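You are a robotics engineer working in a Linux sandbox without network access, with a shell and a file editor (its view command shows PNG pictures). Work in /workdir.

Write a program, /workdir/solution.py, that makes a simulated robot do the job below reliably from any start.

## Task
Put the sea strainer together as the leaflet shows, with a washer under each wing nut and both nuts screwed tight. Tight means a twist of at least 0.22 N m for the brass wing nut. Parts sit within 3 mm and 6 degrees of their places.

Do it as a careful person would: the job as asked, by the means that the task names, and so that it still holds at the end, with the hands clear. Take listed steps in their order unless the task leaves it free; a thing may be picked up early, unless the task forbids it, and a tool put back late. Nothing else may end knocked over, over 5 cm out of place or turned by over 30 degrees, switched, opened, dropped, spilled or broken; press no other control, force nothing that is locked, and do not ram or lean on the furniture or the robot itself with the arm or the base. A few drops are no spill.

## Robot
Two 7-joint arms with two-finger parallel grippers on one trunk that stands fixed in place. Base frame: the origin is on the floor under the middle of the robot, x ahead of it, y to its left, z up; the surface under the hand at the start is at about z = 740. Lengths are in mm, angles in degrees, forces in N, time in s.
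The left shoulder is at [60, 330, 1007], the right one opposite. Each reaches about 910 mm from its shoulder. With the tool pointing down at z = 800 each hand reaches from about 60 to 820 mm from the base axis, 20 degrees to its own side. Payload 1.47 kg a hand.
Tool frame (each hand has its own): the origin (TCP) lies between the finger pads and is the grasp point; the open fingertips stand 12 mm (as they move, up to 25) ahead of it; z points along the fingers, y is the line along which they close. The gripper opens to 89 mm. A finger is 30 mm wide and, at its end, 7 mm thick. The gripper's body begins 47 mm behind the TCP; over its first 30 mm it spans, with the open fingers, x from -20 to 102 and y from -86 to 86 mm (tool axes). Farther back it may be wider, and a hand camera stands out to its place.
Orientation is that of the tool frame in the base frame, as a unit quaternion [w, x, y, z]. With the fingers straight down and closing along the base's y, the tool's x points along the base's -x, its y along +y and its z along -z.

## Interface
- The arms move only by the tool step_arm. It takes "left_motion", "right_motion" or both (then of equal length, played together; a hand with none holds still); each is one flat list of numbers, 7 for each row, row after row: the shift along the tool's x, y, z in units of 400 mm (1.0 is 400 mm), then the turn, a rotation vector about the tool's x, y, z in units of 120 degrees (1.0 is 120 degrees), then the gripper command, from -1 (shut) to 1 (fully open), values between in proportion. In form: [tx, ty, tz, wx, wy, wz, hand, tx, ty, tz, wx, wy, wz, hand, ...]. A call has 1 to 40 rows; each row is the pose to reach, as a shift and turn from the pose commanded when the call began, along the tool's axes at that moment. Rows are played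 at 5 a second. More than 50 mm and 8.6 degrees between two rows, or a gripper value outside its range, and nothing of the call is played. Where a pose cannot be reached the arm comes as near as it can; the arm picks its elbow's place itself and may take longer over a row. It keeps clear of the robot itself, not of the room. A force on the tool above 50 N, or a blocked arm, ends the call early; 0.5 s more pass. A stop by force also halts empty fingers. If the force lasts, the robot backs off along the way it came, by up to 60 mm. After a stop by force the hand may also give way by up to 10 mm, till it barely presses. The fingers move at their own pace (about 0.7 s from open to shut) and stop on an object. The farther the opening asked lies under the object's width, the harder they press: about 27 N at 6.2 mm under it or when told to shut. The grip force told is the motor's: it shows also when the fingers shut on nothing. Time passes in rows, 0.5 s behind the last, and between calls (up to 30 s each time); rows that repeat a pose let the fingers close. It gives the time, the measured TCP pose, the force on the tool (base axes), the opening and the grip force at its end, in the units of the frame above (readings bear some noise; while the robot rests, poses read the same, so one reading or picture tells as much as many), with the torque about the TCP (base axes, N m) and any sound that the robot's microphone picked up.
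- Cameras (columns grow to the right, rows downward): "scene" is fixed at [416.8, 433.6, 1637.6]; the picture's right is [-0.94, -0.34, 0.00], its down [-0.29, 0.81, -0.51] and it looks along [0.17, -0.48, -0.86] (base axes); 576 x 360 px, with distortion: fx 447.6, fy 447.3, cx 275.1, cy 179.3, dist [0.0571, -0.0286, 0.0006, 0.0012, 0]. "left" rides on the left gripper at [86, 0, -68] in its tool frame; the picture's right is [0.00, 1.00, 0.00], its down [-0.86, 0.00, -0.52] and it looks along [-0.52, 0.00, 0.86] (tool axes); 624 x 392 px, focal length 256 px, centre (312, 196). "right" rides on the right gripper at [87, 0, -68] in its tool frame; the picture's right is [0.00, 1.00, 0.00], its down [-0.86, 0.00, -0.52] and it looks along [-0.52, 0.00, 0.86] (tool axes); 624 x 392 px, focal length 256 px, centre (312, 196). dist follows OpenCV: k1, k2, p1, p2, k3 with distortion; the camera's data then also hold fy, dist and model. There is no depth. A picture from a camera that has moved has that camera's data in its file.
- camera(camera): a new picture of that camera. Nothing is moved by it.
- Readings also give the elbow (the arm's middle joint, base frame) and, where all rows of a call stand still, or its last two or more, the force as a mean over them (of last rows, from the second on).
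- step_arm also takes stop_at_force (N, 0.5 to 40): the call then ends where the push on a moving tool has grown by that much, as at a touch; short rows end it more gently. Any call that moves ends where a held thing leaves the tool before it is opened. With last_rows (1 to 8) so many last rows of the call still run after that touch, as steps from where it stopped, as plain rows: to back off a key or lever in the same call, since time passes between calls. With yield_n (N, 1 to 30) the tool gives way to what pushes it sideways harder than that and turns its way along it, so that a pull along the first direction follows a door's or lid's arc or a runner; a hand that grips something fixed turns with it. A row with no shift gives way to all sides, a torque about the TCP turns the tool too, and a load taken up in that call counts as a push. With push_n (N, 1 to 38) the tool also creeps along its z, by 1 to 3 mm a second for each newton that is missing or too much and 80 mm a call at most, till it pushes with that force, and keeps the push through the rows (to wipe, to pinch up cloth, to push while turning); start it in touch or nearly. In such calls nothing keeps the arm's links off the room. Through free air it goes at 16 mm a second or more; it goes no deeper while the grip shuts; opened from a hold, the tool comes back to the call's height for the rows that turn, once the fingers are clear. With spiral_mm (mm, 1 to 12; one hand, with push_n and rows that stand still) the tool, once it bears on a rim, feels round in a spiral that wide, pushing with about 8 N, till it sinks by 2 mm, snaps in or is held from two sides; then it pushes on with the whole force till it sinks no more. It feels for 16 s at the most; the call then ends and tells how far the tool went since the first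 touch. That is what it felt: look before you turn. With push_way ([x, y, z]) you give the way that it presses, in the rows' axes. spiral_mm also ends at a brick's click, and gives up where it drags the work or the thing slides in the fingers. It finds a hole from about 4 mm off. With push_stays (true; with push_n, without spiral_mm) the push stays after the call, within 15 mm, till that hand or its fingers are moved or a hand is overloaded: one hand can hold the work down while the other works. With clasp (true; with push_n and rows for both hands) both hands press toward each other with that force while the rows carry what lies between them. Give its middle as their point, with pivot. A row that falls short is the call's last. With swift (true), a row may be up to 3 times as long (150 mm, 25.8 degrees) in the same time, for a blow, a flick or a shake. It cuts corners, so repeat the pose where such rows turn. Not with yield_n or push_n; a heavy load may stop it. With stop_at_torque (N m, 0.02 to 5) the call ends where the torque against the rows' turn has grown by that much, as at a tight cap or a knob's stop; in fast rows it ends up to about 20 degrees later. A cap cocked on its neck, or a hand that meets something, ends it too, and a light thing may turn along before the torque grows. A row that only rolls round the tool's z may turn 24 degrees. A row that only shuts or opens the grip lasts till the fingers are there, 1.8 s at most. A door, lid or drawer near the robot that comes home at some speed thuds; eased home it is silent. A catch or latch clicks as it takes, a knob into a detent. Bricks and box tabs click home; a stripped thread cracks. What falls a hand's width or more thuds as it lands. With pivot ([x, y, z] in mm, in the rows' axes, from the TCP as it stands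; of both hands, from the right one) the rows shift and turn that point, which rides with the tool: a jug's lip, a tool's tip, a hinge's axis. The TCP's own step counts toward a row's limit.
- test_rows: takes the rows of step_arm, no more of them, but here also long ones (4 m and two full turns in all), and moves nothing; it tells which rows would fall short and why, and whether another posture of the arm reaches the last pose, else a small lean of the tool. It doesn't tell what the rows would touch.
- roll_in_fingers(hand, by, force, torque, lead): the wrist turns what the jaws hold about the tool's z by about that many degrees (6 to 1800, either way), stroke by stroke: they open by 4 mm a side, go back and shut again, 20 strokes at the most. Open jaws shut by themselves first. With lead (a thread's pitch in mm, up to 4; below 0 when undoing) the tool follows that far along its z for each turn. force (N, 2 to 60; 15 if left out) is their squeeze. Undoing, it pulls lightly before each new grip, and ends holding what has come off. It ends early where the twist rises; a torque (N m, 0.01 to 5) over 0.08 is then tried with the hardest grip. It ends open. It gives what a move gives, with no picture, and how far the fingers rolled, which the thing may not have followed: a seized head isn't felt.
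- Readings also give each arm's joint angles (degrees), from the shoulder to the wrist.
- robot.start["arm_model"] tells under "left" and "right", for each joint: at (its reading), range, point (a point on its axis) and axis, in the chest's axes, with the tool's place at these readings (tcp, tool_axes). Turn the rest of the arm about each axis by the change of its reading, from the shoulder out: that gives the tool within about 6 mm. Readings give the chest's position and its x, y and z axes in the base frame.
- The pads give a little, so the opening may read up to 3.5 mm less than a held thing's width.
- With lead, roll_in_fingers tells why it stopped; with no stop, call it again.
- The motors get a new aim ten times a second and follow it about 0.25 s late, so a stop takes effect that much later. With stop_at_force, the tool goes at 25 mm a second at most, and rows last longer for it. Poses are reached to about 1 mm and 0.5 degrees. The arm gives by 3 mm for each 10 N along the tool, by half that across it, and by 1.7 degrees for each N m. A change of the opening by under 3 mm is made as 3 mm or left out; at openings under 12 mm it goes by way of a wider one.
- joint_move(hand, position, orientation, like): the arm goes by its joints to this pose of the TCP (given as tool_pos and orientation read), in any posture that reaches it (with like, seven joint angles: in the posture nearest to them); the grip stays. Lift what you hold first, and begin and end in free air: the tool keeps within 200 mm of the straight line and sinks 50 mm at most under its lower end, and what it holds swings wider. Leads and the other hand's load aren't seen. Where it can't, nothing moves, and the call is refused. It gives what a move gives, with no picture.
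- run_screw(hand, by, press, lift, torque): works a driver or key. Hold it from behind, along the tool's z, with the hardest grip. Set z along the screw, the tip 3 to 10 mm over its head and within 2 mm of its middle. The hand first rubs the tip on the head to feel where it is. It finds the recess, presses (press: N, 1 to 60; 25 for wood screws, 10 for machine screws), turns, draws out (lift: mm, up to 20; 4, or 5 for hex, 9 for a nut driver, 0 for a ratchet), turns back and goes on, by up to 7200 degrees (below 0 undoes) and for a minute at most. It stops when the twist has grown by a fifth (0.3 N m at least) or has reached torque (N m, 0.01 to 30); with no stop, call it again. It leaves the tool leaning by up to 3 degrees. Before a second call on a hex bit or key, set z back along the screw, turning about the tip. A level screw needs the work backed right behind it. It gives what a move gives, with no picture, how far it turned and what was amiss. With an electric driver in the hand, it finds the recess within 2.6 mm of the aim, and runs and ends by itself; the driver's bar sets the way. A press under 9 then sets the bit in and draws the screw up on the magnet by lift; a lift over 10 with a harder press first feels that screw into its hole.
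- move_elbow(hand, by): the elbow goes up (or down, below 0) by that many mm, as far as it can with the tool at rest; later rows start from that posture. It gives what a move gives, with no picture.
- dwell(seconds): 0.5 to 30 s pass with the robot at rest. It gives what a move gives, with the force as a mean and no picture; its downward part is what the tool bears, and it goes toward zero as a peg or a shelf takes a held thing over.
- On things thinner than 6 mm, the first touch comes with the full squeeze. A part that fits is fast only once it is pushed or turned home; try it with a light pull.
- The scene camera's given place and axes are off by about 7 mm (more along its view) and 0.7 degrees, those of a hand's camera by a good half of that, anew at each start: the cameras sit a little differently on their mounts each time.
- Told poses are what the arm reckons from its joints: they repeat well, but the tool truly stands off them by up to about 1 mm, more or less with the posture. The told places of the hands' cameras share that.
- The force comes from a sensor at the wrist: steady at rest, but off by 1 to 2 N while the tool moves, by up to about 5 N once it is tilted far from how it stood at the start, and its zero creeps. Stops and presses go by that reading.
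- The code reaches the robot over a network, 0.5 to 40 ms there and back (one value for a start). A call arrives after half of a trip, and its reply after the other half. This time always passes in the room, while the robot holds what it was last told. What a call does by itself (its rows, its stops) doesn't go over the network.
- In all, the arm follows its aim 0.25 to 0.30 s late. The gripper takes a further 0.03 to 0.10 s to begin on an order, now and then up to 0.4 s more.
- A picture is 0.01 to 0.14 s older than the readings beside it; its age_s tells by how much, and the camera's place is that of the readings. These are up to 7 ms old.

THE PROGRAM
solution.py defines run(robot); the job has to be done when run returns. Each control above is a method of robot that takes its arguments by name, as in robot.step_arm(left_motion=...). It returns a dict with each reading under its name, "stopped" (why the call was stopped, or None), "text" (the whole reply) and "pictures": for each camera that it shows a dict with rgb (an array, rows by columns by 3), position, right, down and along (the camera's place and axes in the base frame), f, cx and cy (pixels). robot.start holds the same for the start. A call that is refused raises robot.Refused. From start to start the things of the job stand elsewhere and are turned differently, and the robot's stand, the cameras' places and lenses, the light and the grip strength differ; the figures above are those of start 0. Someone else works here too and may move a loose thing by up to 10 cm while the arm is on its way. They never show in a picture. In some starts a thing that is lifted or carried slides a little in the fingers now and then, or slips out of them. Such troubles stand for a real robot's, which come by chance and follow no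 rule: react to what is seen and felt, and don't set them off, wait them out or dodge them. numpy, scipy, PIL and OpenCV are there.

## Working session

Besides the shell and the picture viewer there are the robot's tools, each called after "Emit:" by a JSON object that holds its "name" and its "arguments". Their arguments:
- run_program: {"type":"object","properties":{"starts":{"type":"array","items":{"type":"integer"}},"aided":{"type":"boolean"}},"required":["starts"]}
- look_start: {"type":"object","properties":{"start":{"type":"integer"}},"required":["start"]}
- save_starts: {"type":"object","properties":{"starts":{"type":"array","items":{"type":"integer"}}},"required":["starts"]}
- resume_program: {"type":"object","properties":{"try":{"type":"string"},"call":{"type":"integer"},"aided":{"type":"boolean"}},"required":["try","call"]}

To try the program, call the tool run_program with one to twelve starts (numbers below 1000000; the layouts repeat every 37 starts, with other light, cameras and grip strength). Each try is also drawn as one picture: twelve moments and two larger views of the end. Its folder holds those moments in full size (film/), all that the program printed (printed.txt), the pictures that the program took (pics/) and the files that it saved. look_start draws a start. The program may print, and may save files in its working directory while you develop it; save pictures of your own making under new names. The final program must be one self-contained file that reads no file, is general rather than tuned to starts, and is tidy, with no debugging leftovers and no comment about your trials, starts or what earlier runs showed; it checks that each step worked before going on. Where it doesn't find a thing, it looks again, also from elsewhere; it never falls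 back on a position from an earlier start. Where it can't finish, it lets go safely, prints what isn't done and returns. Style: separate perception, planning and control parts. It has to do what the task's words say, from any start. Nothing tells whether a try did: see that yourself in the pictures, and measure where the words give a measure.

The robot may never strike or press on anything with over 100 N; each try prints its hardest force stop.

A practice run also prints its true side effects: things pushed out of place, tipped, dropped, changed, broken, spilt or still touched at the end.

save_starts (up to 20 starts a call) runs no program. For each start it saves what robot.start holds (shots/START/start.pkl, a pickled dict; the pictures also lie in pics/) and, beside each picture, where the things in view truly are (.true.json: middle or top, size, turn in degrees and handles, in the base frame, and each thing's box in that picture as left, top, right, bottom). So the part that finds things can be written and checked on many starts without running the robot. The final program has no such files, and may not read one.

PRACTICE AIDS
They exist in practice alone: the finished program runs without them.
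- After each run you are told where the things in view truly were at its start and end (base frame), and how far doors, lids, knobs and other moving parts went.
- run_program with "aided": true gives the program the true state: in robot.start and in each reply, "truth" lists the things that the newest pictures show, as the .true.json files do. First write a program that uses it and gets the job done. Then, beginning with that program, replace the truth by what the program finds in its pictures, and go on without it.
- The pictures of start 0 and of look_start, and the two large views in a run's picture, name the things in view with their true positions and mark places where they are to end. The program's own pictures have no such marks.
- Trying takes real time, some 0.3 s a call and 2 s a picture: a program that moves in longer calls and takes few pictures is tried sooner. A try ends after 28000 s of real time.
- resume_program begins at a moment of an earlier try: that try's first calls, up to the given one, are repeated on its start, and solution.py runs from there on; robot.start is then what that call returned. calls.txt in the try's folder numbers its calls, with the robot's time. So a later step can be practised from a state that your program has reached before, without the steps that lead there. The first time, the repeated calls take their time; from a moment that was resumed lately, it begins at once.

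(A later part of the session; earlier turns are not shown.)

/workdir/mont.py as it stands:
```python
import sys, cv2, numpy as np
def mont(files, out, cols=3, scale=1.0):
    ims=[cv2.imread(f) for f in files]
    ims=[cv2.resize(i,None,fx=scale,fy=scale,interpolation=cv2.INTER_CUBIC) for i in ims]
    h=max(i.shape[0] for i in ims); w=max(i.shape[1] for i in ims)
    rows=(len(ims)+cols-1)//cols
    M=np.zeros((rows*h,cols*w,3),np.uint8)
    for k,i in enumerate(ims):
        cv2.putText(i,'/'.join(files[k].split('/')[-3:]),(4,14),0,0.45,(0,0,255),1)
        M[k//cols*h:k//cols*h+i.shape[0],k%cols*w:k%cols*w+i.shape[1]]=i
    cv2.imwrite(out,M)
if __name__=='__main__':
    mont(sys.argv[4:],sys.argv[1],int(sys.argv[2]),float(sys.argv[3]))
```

View /workdir/v/m.png

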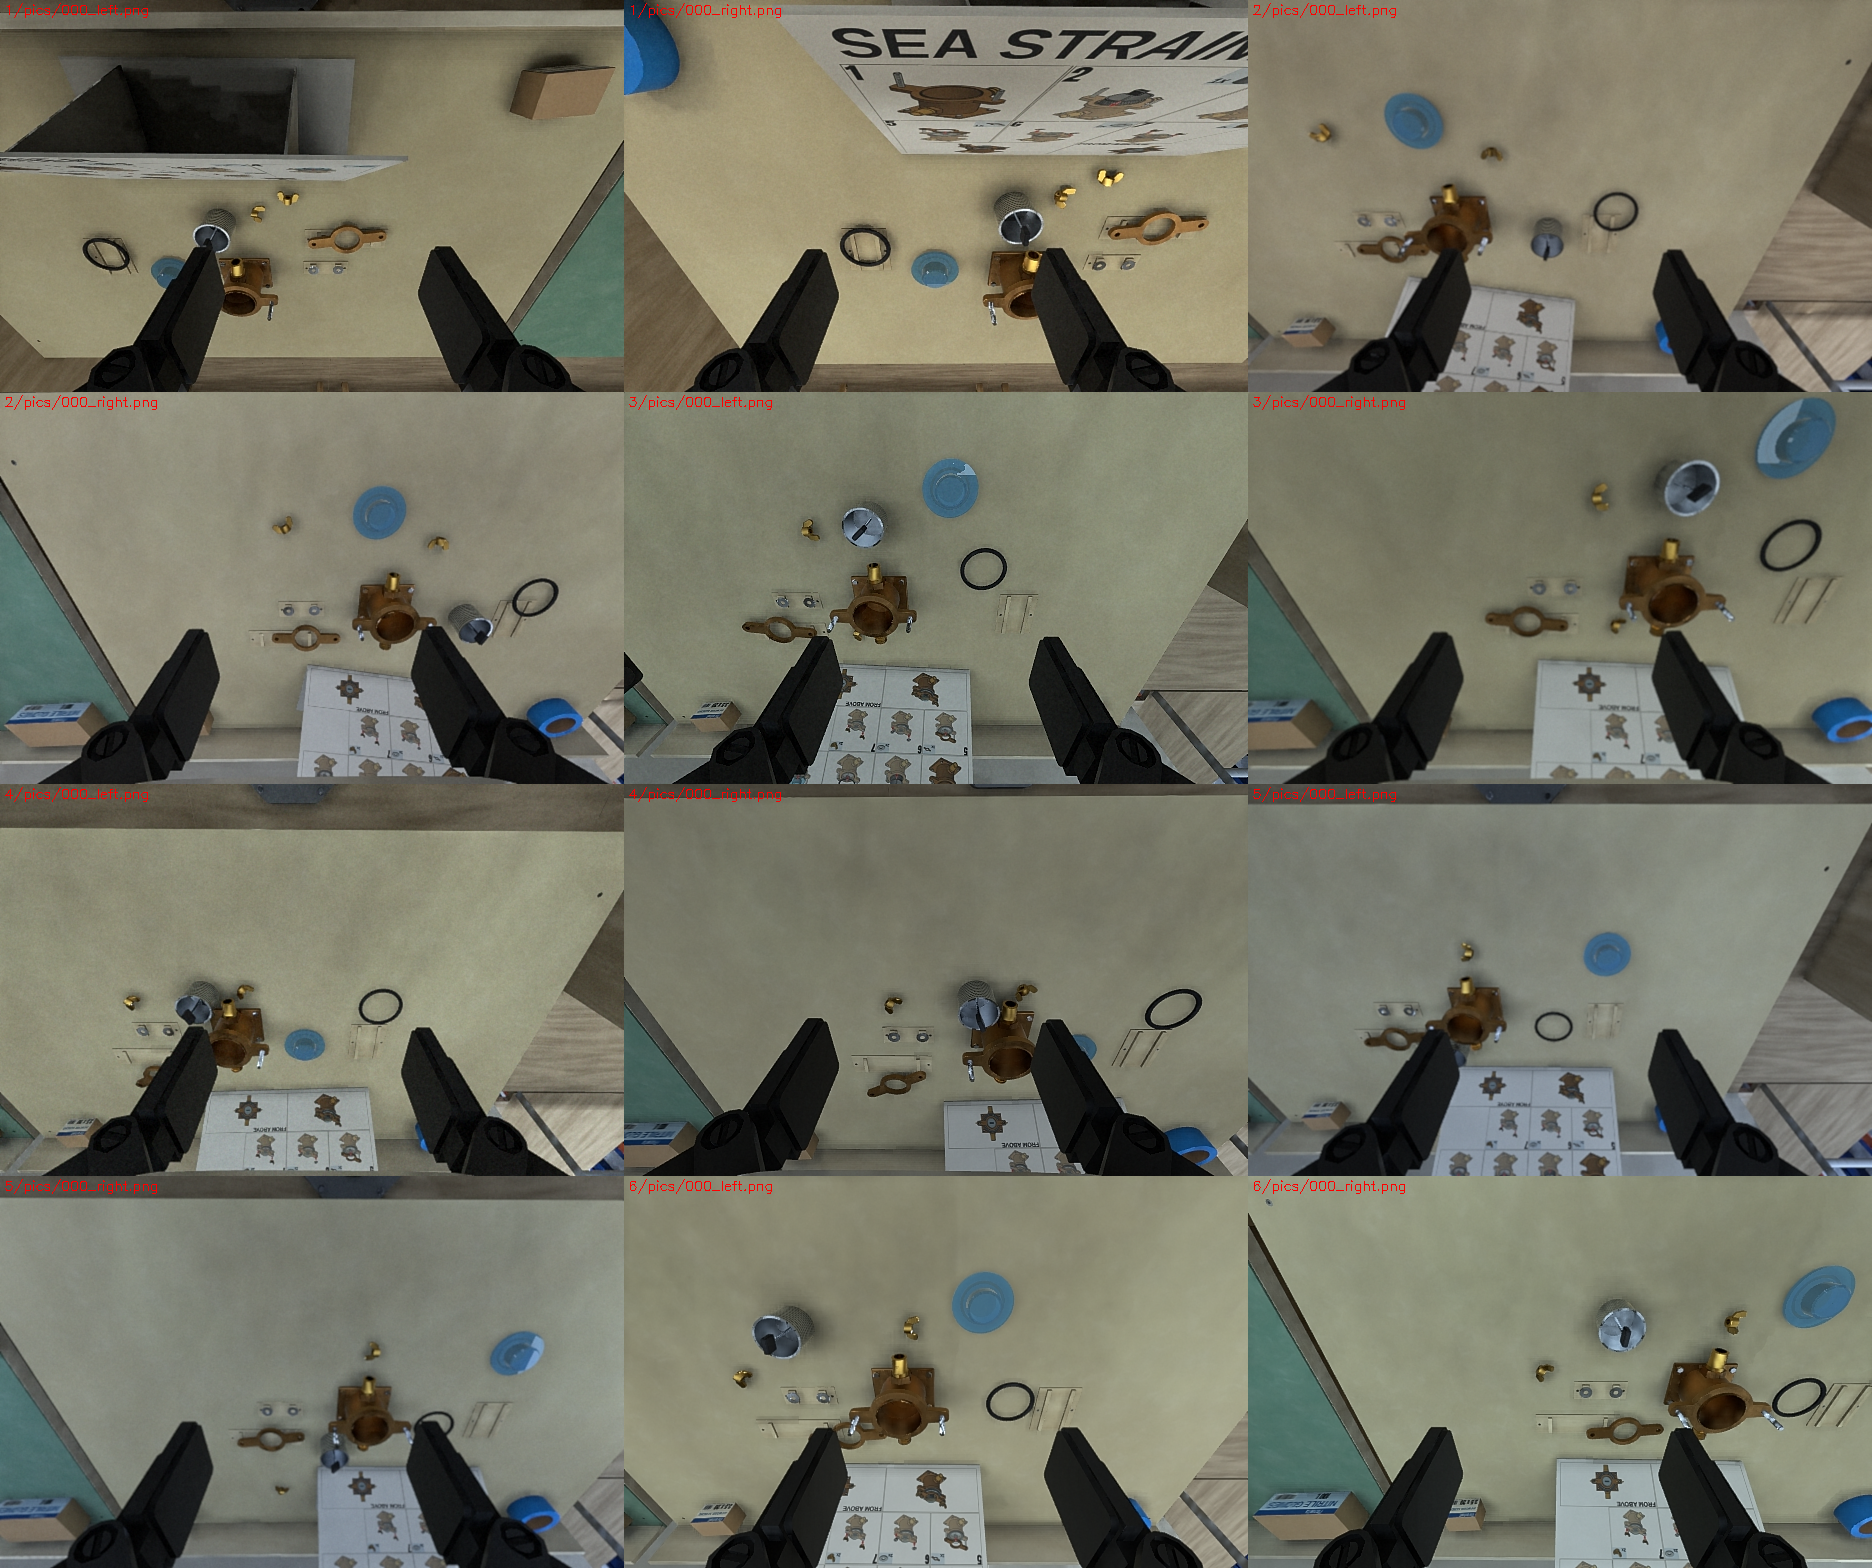

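View /workdir/v/m2.png

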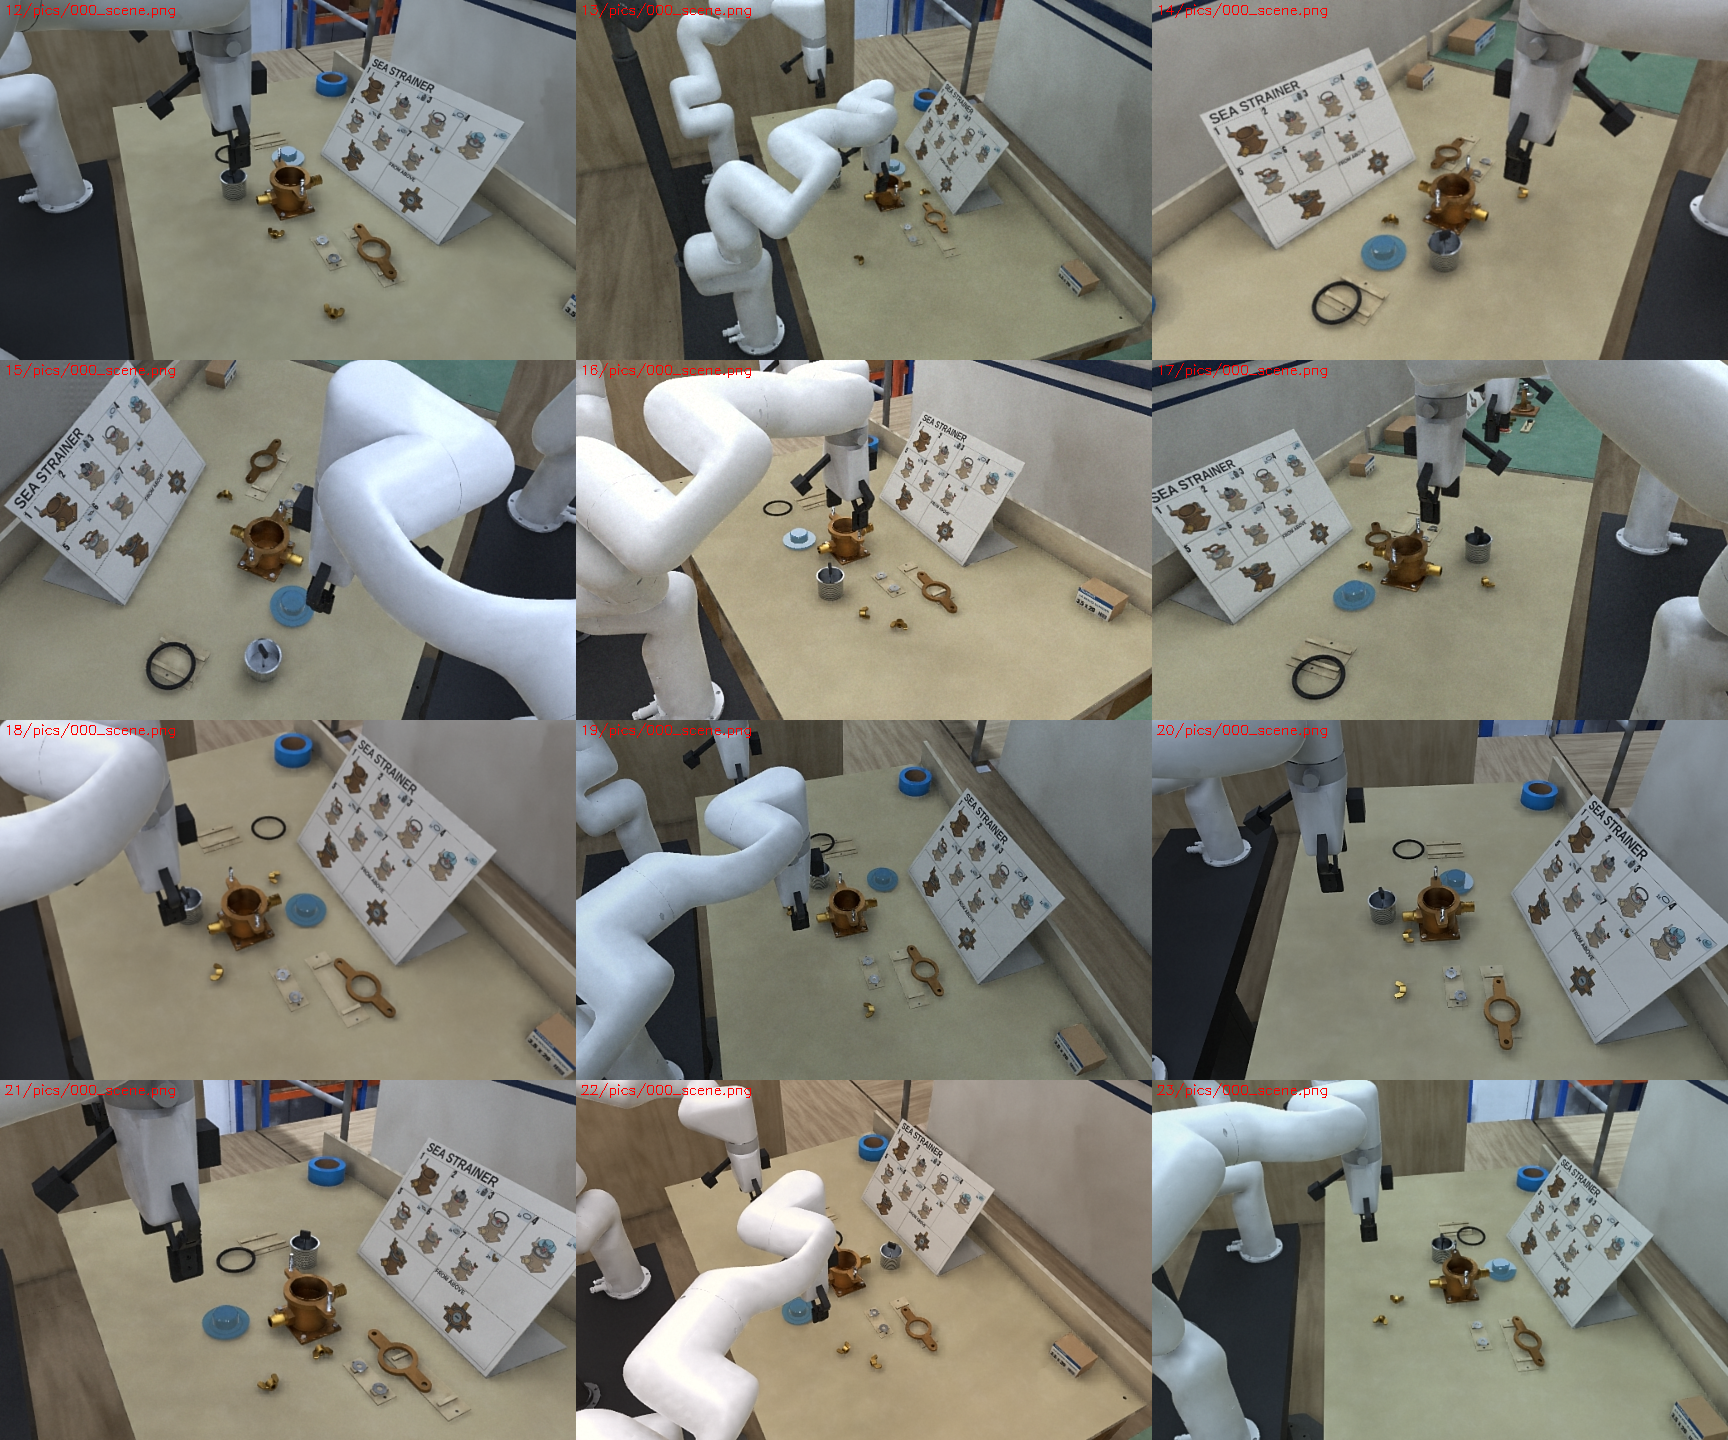

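```bash
mkdir -p /workdir/dev; cd /workdir; cat > dev/xlib.py <<'E'
import numpy as np, pickle, time, cv2
from scipy.spatial.transform import Rotation as Rot
def q2R(q): return Rot.from_quat([q[1],q[2],q[3],q[0]]).as_matrix()
def R2q(R):
    x,y,z,w=Rot.from_matrix(R).as_quat(); return [float(w),float(x),float(y),float(z)]
def Rz(a): return Rot.from_euler('z',a,degrees=True).as_matrix()
def Ry(a): return Rot.from_euler('y',a,degrees=True).as_matrix()
def Rx(a): return Rot.from_euler('x',a,degrees=True).as_matrix()
DOWN=np.diag([-1.,1,-1])
CAMP=np.array([86.5,0,-68.]); CAMA=np.array([-0.5165,0,0.8563])
class X:
    def __init__(s,robot):
        s.r=robot; s.last=robot.start; s.g={'left':1.0,'right':1.0}; s.n=0; s.log=[]
    def pose(s,h): return np.array(s.last[h+'_tool_pos']), q2R(s.last[h+'_orientation'])
    def rows(s,h,p,R,g,step=45,astep=8):
        p0,R0=s.pose(h); d=R0.T@(np.array(p,float)-p0); w=Rot.from_matrix(R0.T@R).as_rotvec(degrees=True)
        n=max(1,int(np.ceil(max(np.linalg.norm(d)/step,np.linalg.norm(w)/astep))))
        return [float(v) for k in range(1,n+1) for v in [*(d*k/n/400),*(w*k/n/120),g]]
    def move(s,h,p=None,R=None,gap=None,step=45,astep=8,hold=0,**kw):
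        p0,R0=s.pose(h)
        if p is None:p=p0
        if R is None:R=R0
        if gap is not None: s.g[h]=max(-1,min(1,gap/44.5-1))
        rows=s.rows(h,p,R,s.g[h],step,astep); rows+=rows[-7:]*hold
        while len(rows)>280:
            s.last=s.r.step_arm(**{h+'_motion':rows[:280]},**kw)
            if s.last['stopped']: print('STOP',s.last['stopped']); return s.last
            rows=s.rows(h,p,R,s.g[h],step,astep)
        s.last=s.r.step_arm(**{h+'_motion':rows},**kw)
        p1,R1=s.pose(h)
        print(h,'->',np.round(p,1),'at',p1,'err %.1f %.2f'%(np.linalg.norm(p1-p),np.degrees(Rot.from_matrix(R1.T@R).magnitude())),'F',s.last[h+'_force'],'gap',s.last[h+'_finger_gap'],s.last[h+'_grip_force'],'J',s.last[h+'_joint angles'],'stop',s.last['stopped'],'t',s.last['clock'],list(s.last.get('pictures',{}).keys()))
        return s.last
    def shot(s,h,name):
        r=s.r.camera(camera=h); pic=r['pictures'][h]
        d={k:v for k,v in s.last.items() if k!='pictures'}
        pickle.dump({'pic':pic,'state':d,'truth':r.get('truth')},open(f'{name}.pkl','wb'))
        cv2.imwrite(f'{name}.png',pic['rgb'][...,::-1]); return pic
    def view(s,h,target,dist,yaw=0,pitch=0):
        R=Rz(yaw)@Ry(pitch)@DOWN
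        p=np.array(target,float)-R@(CAMP+CAMA*dist)
        return s.move(h,p,R)
def tr(robot,name):
    out=[]
    T=robot.start['truth']
    return [t for t in T if name in t['name']]
E
cat > dev/e1.py <<'E'
def run(robot):
    x=X(robot)
    print(robot.start.get('truth'))
    r=robot.camera(camera='left'); print(r.keys(), r['text'])
    x.move('right',[400,-380,1050],DOWN)
    print(x.last['text'])
    for i,(t,d,pi) in enumerate([([900,30,880],260,-25),([900,110,900],170,-25),([900,10,900],170,-25),([900,-80,900],170,-25),([870,-60,810],170,-20),([870,90,820],170,-20)]):
        x.view('left',t,d+40,0,pi); x.shot('left',f'leaf{i}')
    x.move('left',[600,0,1000],DOWN)
    for i,(t,d,ya,pi) in enumerate([([650,-40,820],200,0,0),([650,-40,820],200,0,30),([650,-40,820],200,-60,0),([650,-40,800],200,-30,-30),([493,207,800],180,0,0),([654,86,760],180,-40,0),([678,221,750],170,0,0)]):
        x.view('left',t,d,ya,pi); x.shot('left',f'L{i}')
    x.move('left',[400,380,1050],DOWN)
    for i,(t,d,ya,pi) in enumerate([([750,-266,750],170,0,0),([635,-220,750],140,0,0),([635,-220,750],150,0,-25),([609,-131,750],150,30,0)]):
        x.view('right',t,d,ya,pi); x.shot('right',f'R{i}')
E
cat dev/xlib.py dev/e1.py > solution.py
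```

```text
(no output)
```

Emit:
{"name": "run_program", "arguments": {"starts": [0], "aided": true}}

```text
start 0: the program ran to its end; ended at 36 s after 38 calls; force stops 0; side effects: strainer body is still touched; picture: runs/004_start0/film.png
truly, at the start (base frame, mm): strainer basket middle [493.0, 207.0, 783.0], turned -100.0 degrees; lid seal middle [678.0, 221.0, 750.0], turned -88.0 degrees; clear lid middle [654.0, 86.0, 758.0], turned 75.0 degrees; lid yoke middle [750.0, -266.0, 749.0], turned -99.0 degrees; steel washer middle [635.0, -192.0, 749.0], turned -90.0 degrees; steel washer middle [635.0, -248.0, 749.0], turned -90.0 degrees; brass wing nut middle [731.0, -95.0, 749.0], turned -9.0 degrees; brass wing nut middle [609.0, -131.0, 749.0], turned -23.0 degrees
truly, at the end (base frame, mm): strainer basket middle [493.0, 207.0, 783.0], turned -100.0 degrees; lid seal middle [678.0, 221.0, 750.0], turned -88.0 degrees; clear lid middle [654.0, 86.0, 758.0], turned 75.0 degrees; lid yoke middle [750.0, -266.0, 749.0], turned -99.0 degrees; steel washer middle [635.0, -192.0, 749.0], turned -90.0 degrees; steel washer middle [635.0, -248.0, 749.0], turned -90.0 degrees; brass wing nut middle [731.0, -95.0, 749.0], turned -9.0 degrees; brass wing nut middle [609.0, -131.0, 749.0], turned -23.0 degrees; strainer leaflet middle [949.0, -43.0, 873.0], turned -93.0 degrees
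 [814.4  85.6 994. ] err 169.4 5.41 F [0.1, 0.0, 0.1] gap 88.8 0.1 J [24.4, 65.2, -22.3, 21.5, 13.1, 70.3, -162.7] stop None t 8.5 []
left -> [811.1  90.  917.6] at [810.9  89.2 917.3] err 0.9 0.17 F [0.3, 0.3, -0.4] gap 88.8 0.1 J [25.0, 66.4, -19.9, 30.0, 12.6, 66.0, -163.5] stop None t 9.7 []
left -> [ 600    0 1000] at [6.011e+02 6.000e-01 9.994e+02] err 1.4 0.16 F [0.0, 0.1, 0.1] gap 88.8 0.1 J [42.8, 35.1, -18.6, 64.4, 10.7, 82.1, -154.0] stop None t 12.3 []
left -> [633.2 -40.  923.3] at [632.3 -40.2 924.5] err 1.5 0.11 F [-0.1, 0.0, 0.0] gap 88.8 0.0 J [40.5, 49.5, -15.6, 52.3, 12.0, 79.5, -151.9] stop None t 14.5 []
left -> [687.1 -40.  917.8] at [639.2 -40.3 923.9] err 48.3 26.10 F [0.4, 0.2, 0.0] gap 88.8 0.0 J [35.5, 61.1, -13.3, 30.5, 13.7, 92.4, -151.1] stop None t 15.7 []
left -> [641.6 -25.5 923.3] at [641.  -28.2 923.4] err 2.8 13.10 F [0.1, -0.1, -0.3] gap 88.8 0.0 J [6.4, 70.6, 82.1, 45.3, -70.6, 98.8, -175.2] stop None t 17.8 []
left -> [592.7  -6.9 881. ] at [592.9  -7.4 881.6] err 0.8 0.16 F [0.3, -0.2, -0.3] gap 88.8 0.2 J [-33.0, 69.4, 86.5, 109.7, -95.3, 59.8, -127.1] stop None t 19.4 []
left -> [486.5 207.  886.1] at [486.  207.8 886.6] err 1.1 0.26 F [-0.3, 0.4, 0.2] gap 88.8 0.1 J [-63.9, 65.0, 99.6, 124.5, -64.2, 83.2, -118.8] stop None t 21.2 []
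left -> [649.   90.2 846.1] at [649.   90.1 843.5] err 2.6 1.05 F [0.2, -0.2, -0.3] gap 88.8 0.0 J [-20.5, 73.1, 82.1, 75.4, -71.2, 87.8, -166.9] stop None t 23.1 []
left -> [676.7 221.  827.6] at [676.8 220.9 828. ] err 0.5 0.75 F [0.2, 0.1, -0.4] gap 88.8 0.1 J [-36.3, 72.4, 80.6, 81.9, -71.3, 83.0, -136.6] stop None t 24.9 []
left -> [ 400  380 1050] at [ 400.8  379.8 1050.9] err 1.2 0.36 F [0.5, -0.2, -0.3] gap 88.8 0.1 J [-97.0, 67.4, 129.8, 123.3, -48.0, 106.6, -139.2] stop None t 27.4 []
right -> [ 748.7 -266.   827.6] at [ 749.7 -267.4  827.9] err 1.8 0.11 F [-0.5, 0.4, 0.5] gap 88.8 0.2 J [161.4, -65.8, -127.4, 54.7, -47.9, 77.5, -156.9] stop None t 30.8 []
right -> [ 649.2 -220.   801.9] at [ 649.2 -218.8  801.5] err 1.3 0.00 F [-0.2, 0.4, 0.2] gap 88.8 0.0 J [148.1, -53.3, -122.9, 92.0, -49.1, 62.9, -141.3] stop None t 32.8 []
right -> [ 617.6 -220.   808.6] at [ 616.7 -220.1  808.6] err 0.9 0.24 F [-1.1, 0.2, 0.3] gap 88.8 0.1 J [139.5, -35.5, -127.5, 120.9, -76.3, 28.0, -112.4] stop None t 34.3 []
right -> [ 616.8 -126.5  810.4] at [ 619.4 -151.8  806.6] err 25.7 0.61 F [-9.2, -33.3, 3.9] gap 83.7 0.1 J [151.8, -53.7, -119.1, 94.6, -51.1, 64.3, -162.6] stop None t 35.9 []
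```

```bash
cd /workdir; ls runs/004_start0 runs/004_start0/pics | head -80; head -c 6000 runs/004_start0/printed.txt; python3 mont.py v/m.png 2 1.5 runs/004_start0/leaf{0,1,2,3,4,5}.png;  python3 mont.py v/m2.png 2 1.5 runs/004_start0/L{0,1,2,3,4,5}.png; python3 mont.py v/m3.png 2 1.5 runs/004_start0/L6.png runs/004_start0/R{0,1,2,3}.png
```

```text
runs/004_start0:
L0.pkl
L0.png
L1.pkl
L1.png
L2.pkl
L2.png
L3.pkl
L3.png
L4.pkl
L4.png
L5.pkl
L5.png
L6.pkl
L6.png
R0.pkl
R0.png
R1.pkl
R1.png
R2.pkl
R2.png
R3.pkl
R3.png
calls.txt
film
film.png
leaf0.pkl
leaf0.png
leaf1.pkl
leaf1.png
leaf2.pkl
leaf2.png
leaf3.pkl
leaf3.png
leaf4.pkl
leaf4.png
leaf5.pkl
leaf5.png
pics
printed.txt
solution.py

runs/004_start0/pics:
000_left.json
000_left.png
000_right.json
000_right.png
000_scene.json
000_scene.png
001_left.json
001_left.png
004_left.json
004_left.png
007_left.json
007_left.png
009_left.json
009_left.png
011_left.json
011_left.png
013_left.json
013_left.png
015_left.json
015_left.png
019_left.json
019_left.png
021_left.json
021_left.png
024_left.json
024_left.png
026_left.json
026_left.png
028_left.json
028_left.png
031_left.json
031_left.png
033_left.json
033_left.png
037_right.json
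037_right.png
039_right.json
[{'name': 'strainer basket', 'centre': [493.0, 207.0, 783.0], 'size': [67.0, 67.0, 86.0], 'yaw': -100.0, 'tilt': 0, 'foot_top_z': [740.0, 826.0]}, {'name': 'lid seal', 'centre': [678.0, 221.0, 750.0], 'size': [92.0, 92.0, 5.0], 'yaw': -88.0, 'tilt': 10, 'foot_top_z': [740.0, 760.0]}, {'name': 'clear lid', 'centre': [654.0, 86.0, 758.0], 'size': [92.0, 92.0, 36.0], 'yaw': 75.0, 'tilt': 0, 'foot_top_z': [740.0, 776.0]}, {'name': 'lid yoke', 'centre': [750.0, -266.0, 749.0], 'size': [160.0, 70.0, 8.0], 'yaw': -99.0, 'tilt': 4, 'foot_top_z': [739.0, 759.0]}, {'name': 'steel washer', 'centre': [635.0, -192.0, 749.0], 'size': [24.0, 24.0, 2.0], 'yaw': -90.0, 'tilt': 0, 'foot_top_z': [748.0, 750.0]}, {'name': 'steel washer', 'centre': [635.0, -248.0, 749.0], 'size': [24.0, 24.0, 2.0], 'yaw': -90.0, 'tilt': 0, 'foot_top_z': [748.0, 750.0]}, {'name': 'brass wing nut', 'centre': [731.0, -95.0, 749.0], 'size': [39.0, 18.0, 22.0], 'yaw': -9.0, 'tilt': 90, 'foot_top_z': [740.0, 758.0]}, {'name': 'brass wing nut', 'centre': [609.0, -131.0, 749.0], 'size': [39.0, 18.0, 22.0], 'yaw': -23.0, 'tilt': 90, 'foot_top_z': [740.0, 758.0]}]
dict_keys(['stopped', 'text', 'taken', 'truth', 'pictures']) taken
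right -> [ 400 -380 1050] at [ 399.5 -379.6 1050. ] err 0.6 0.23 F [-0.3, 0.5, 0.2] gap 88.8 0.1 J [61.8, -47.8, -47.8, 126.2, -33.2, 90.2, -155.0] stop None t 1.8 []
clock: 1.8
left_tool_pos: [367.0, 136.8, 1111.1]
left_orientation: [0.0, 0.0, 1.0, 0.0]
left_force: [-0.1, -0.3, -0.1]
left_torque: [0.04, -0.01, 0.0]
left_finger_gap: 88.8
left_grip_force: 0.1
left_joint angles: [62.8, -24.2, -23.4, 114.5, -9.3, 87.9, -138.4]
left_elbow: [43.9, 406.9, 1293.9]
right_tool_pos: [399.5, -379.6, 1050.0]
right_orientation: [0.0, 0.0, 1.0, 0.002]
right_force: [-0.3, 0.5, 0.2]
right_torque: [-0.07, -0.04, 0.01]
right_finger_gap: 88.8
right_grip_force: 0.1
right_joint angles: [61.8, -47.8, -47.8, 126.2, -33.2, 90.2, -155.0]
right_elbow: [3.0, -519.1, 1229.9]
right joints allow a turn about the tool's z of: [360.0, -60.0]
chest position: [0.1, 0.1, 1007.0]
chest axes: [[1.0, -0.0001, 0.0], [0.0001, 1.0, 0.0], [0.0, 0.0, 1.0]]
left -> [ 758.1   30.  1022.3] at [ 757.9   30.4 1023.1] err 1.0 0.42 F [0.5, -0.4, 0.4] gap 88.8 0.0 J [38.6, 48.7, -27.3, 48.3, 11.6, 63.5, -159.2] stop None t 4.4 []
left -> [832.8 110.  992.1] at [817.   94.  996.7] err 23.0 0.48 F [0.2, -0.5, -0.4] gap 88.8 0.1 J [24.0, 64.7, -22.8, 22.1, 13.8, 70.2, -163.6] stop None t 5.7 []
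left -> [832.8  10.  992.1] at [816.4  91.7 997.2] err 83.5 0.75 F [-0.2, 0.0, -0.1] gap 88.8 0.2 J [23.4, 66.3, -22.4, 19.0, 13.5, 71.4, -163.1] stop None t 6.6 []
left -> [832.8 -80.  992.1] at [815.7  89.7 996.8] err 170.6 0.59 F [0.1, 0.1, -0.3] gap 88.8 0.0 J [24.1, 65.1, -22.3, 21.4, 13.2, 70.4, -163.1] stop None t 7.7 []
left -> [811.1 -60.  907.6] at [814.4  85.6 994. ] err 169.4 5.41 F [0.1, 0.0, 0.1] gap 88.8 0.1 J [24.4, 65.2, -22.3, 21.5, 13.1, 70.3, -162.7] stop None t 8.5 []
left -> [811.1  90.  917.6] at [810.9  89.2 917.3] err 0.9 0.17 F [0.3, 0.3, -0.4] gap 88.8 0.1 J [25.0, 66.4, -19.9, 30.0, 12.6, 66.0, -163.5] stop None t 9.7 []
left -> [ 600    0 1000] at [6.011e+02 6.000e-01 9.994e+02] err 1.4 0.16 F [0.0, 0.1, 0.1] gap 88.8 0.1 J [42.8, 35.1, -18.6, 64.4, 10.7, 82.1, -154.0] stop None t 12.3 []
left -> [633.2 -40.  923.3] at [632.3 -40.2 924.5] err 1.5 0.11 F [-0.1, 0.0, 0.0] gap 88.8 0.0 J [40.5, 49.5, -15.6, 52.3, 12.0, 79.5, -151.9] stop None t 14.5 []
left -> [687.1 -40.  917.8] at [639.2 -40.3 923.9] err 48.3 26.10 F [0.4, 0.2, 0.0] gap 88.8 0.0 J [35.5, 61.1, -13.3, 30.5, 13.7, 92.4, -151.1] stop None t 15.7 []
left -> [641.6 -25.5 923.3] at [641.  -28.2 923.4] err 2.8 13.10 F [0.1, -0.1, -0.3] gap 88.8 0.0 J [6.4, 70.6, 82.1, 45.3, -70.6, 98.8, -175.2] stop None t 17.8 []
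left -> [592.7  -6.9 881. ] at [592.9  -7.4 881.6] err 0.8 0.16 F [0.3, -0.2, -0.3] gap 88.8 0.2 J [-33.0, 69.4, 86.5, 109.7, -95.3, 59.8, -127.1] stop None t 19.4 []
left -> [486.5 207.  886.1] at [486.  207.8 886.6] err 1.1 0.26 F [-0.3, 0.4, 0.2] gap 88.8 0.1 J [-63.9, 65.0, 99.6, 124.5, -64.2, 83.2, -118.8] stop None t 21.2 []
left -> [649.   90.2 846.1] at [649.   90.1 843.5] err 2.6 1.05 F [0.2, -0.2, -0.3] gap 88.8 0.0 J [-20.5, 73.1, 82.1, 75.4, -71.2, 87.8, -166.9] stop None t 23.1 []
left -> [676.7 221.  827.6] at [676.8 220.9 828. ] err 0.5 0.75 F [0.2, 0.1, -0.4] gap 88.8 0.1 J [-36.3, 72.4, 80.6, 81.9, -71.3, 83.0, -136.6] stop None t 24.9 []
left -> [ 400  380 1050] at [ 400.8  379.8 1050.9] err 1.2 0.36 F [0.5, -0.2, -0.3] gap 88.8 0.1 J [-97.0, 67.4, 129.8, 123.3, -48.0, 106.6, -139.2] stop None t 27.4 []
right -> [ 748.7 -266.   827.6] at [ 749.7 -267.4  827.9] err 1.8 0.11 F [-0.5, 0.4, 0.5] gap 88.8 0.2 J [161.4, -65.8, -127.4, 54.7, -47.9, 77.5, -156.9] stop None t 30.8 []
right -> [ 649.2 -220.   801.9] at [ 649.2 -218.8  801.5] err 1.3 0.00 F [-0.2, 0.4, 0.2] gap 88.8 0.0 J [148.1, -53.3, -122.9, 92.0, -49.1, 62.9, -141.3] stop None t 32.8 []
right -> [ 617.6 -220.   808.6] at [ 616.7 -220.1  808.6] err 0.9 0.24 F [-1.1, 0.2, 0.3] gap 88.8 0.1 J [139.5, -35.5, -127.5, 120.9, -76.3, 28.0, -112.4] stop None t 34.3 []
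right -> [ 616.8 -126.5  810.4] at [ 619.4 -151.8  806.6] err 25.7 0.61 F [-9.2, -33.3, 3.9] gap 83.7 0.1 J [151.8, -53.7, -119.1, 94.6, -51.1, 64.3, -162.6] stop None t 35.9 []
```

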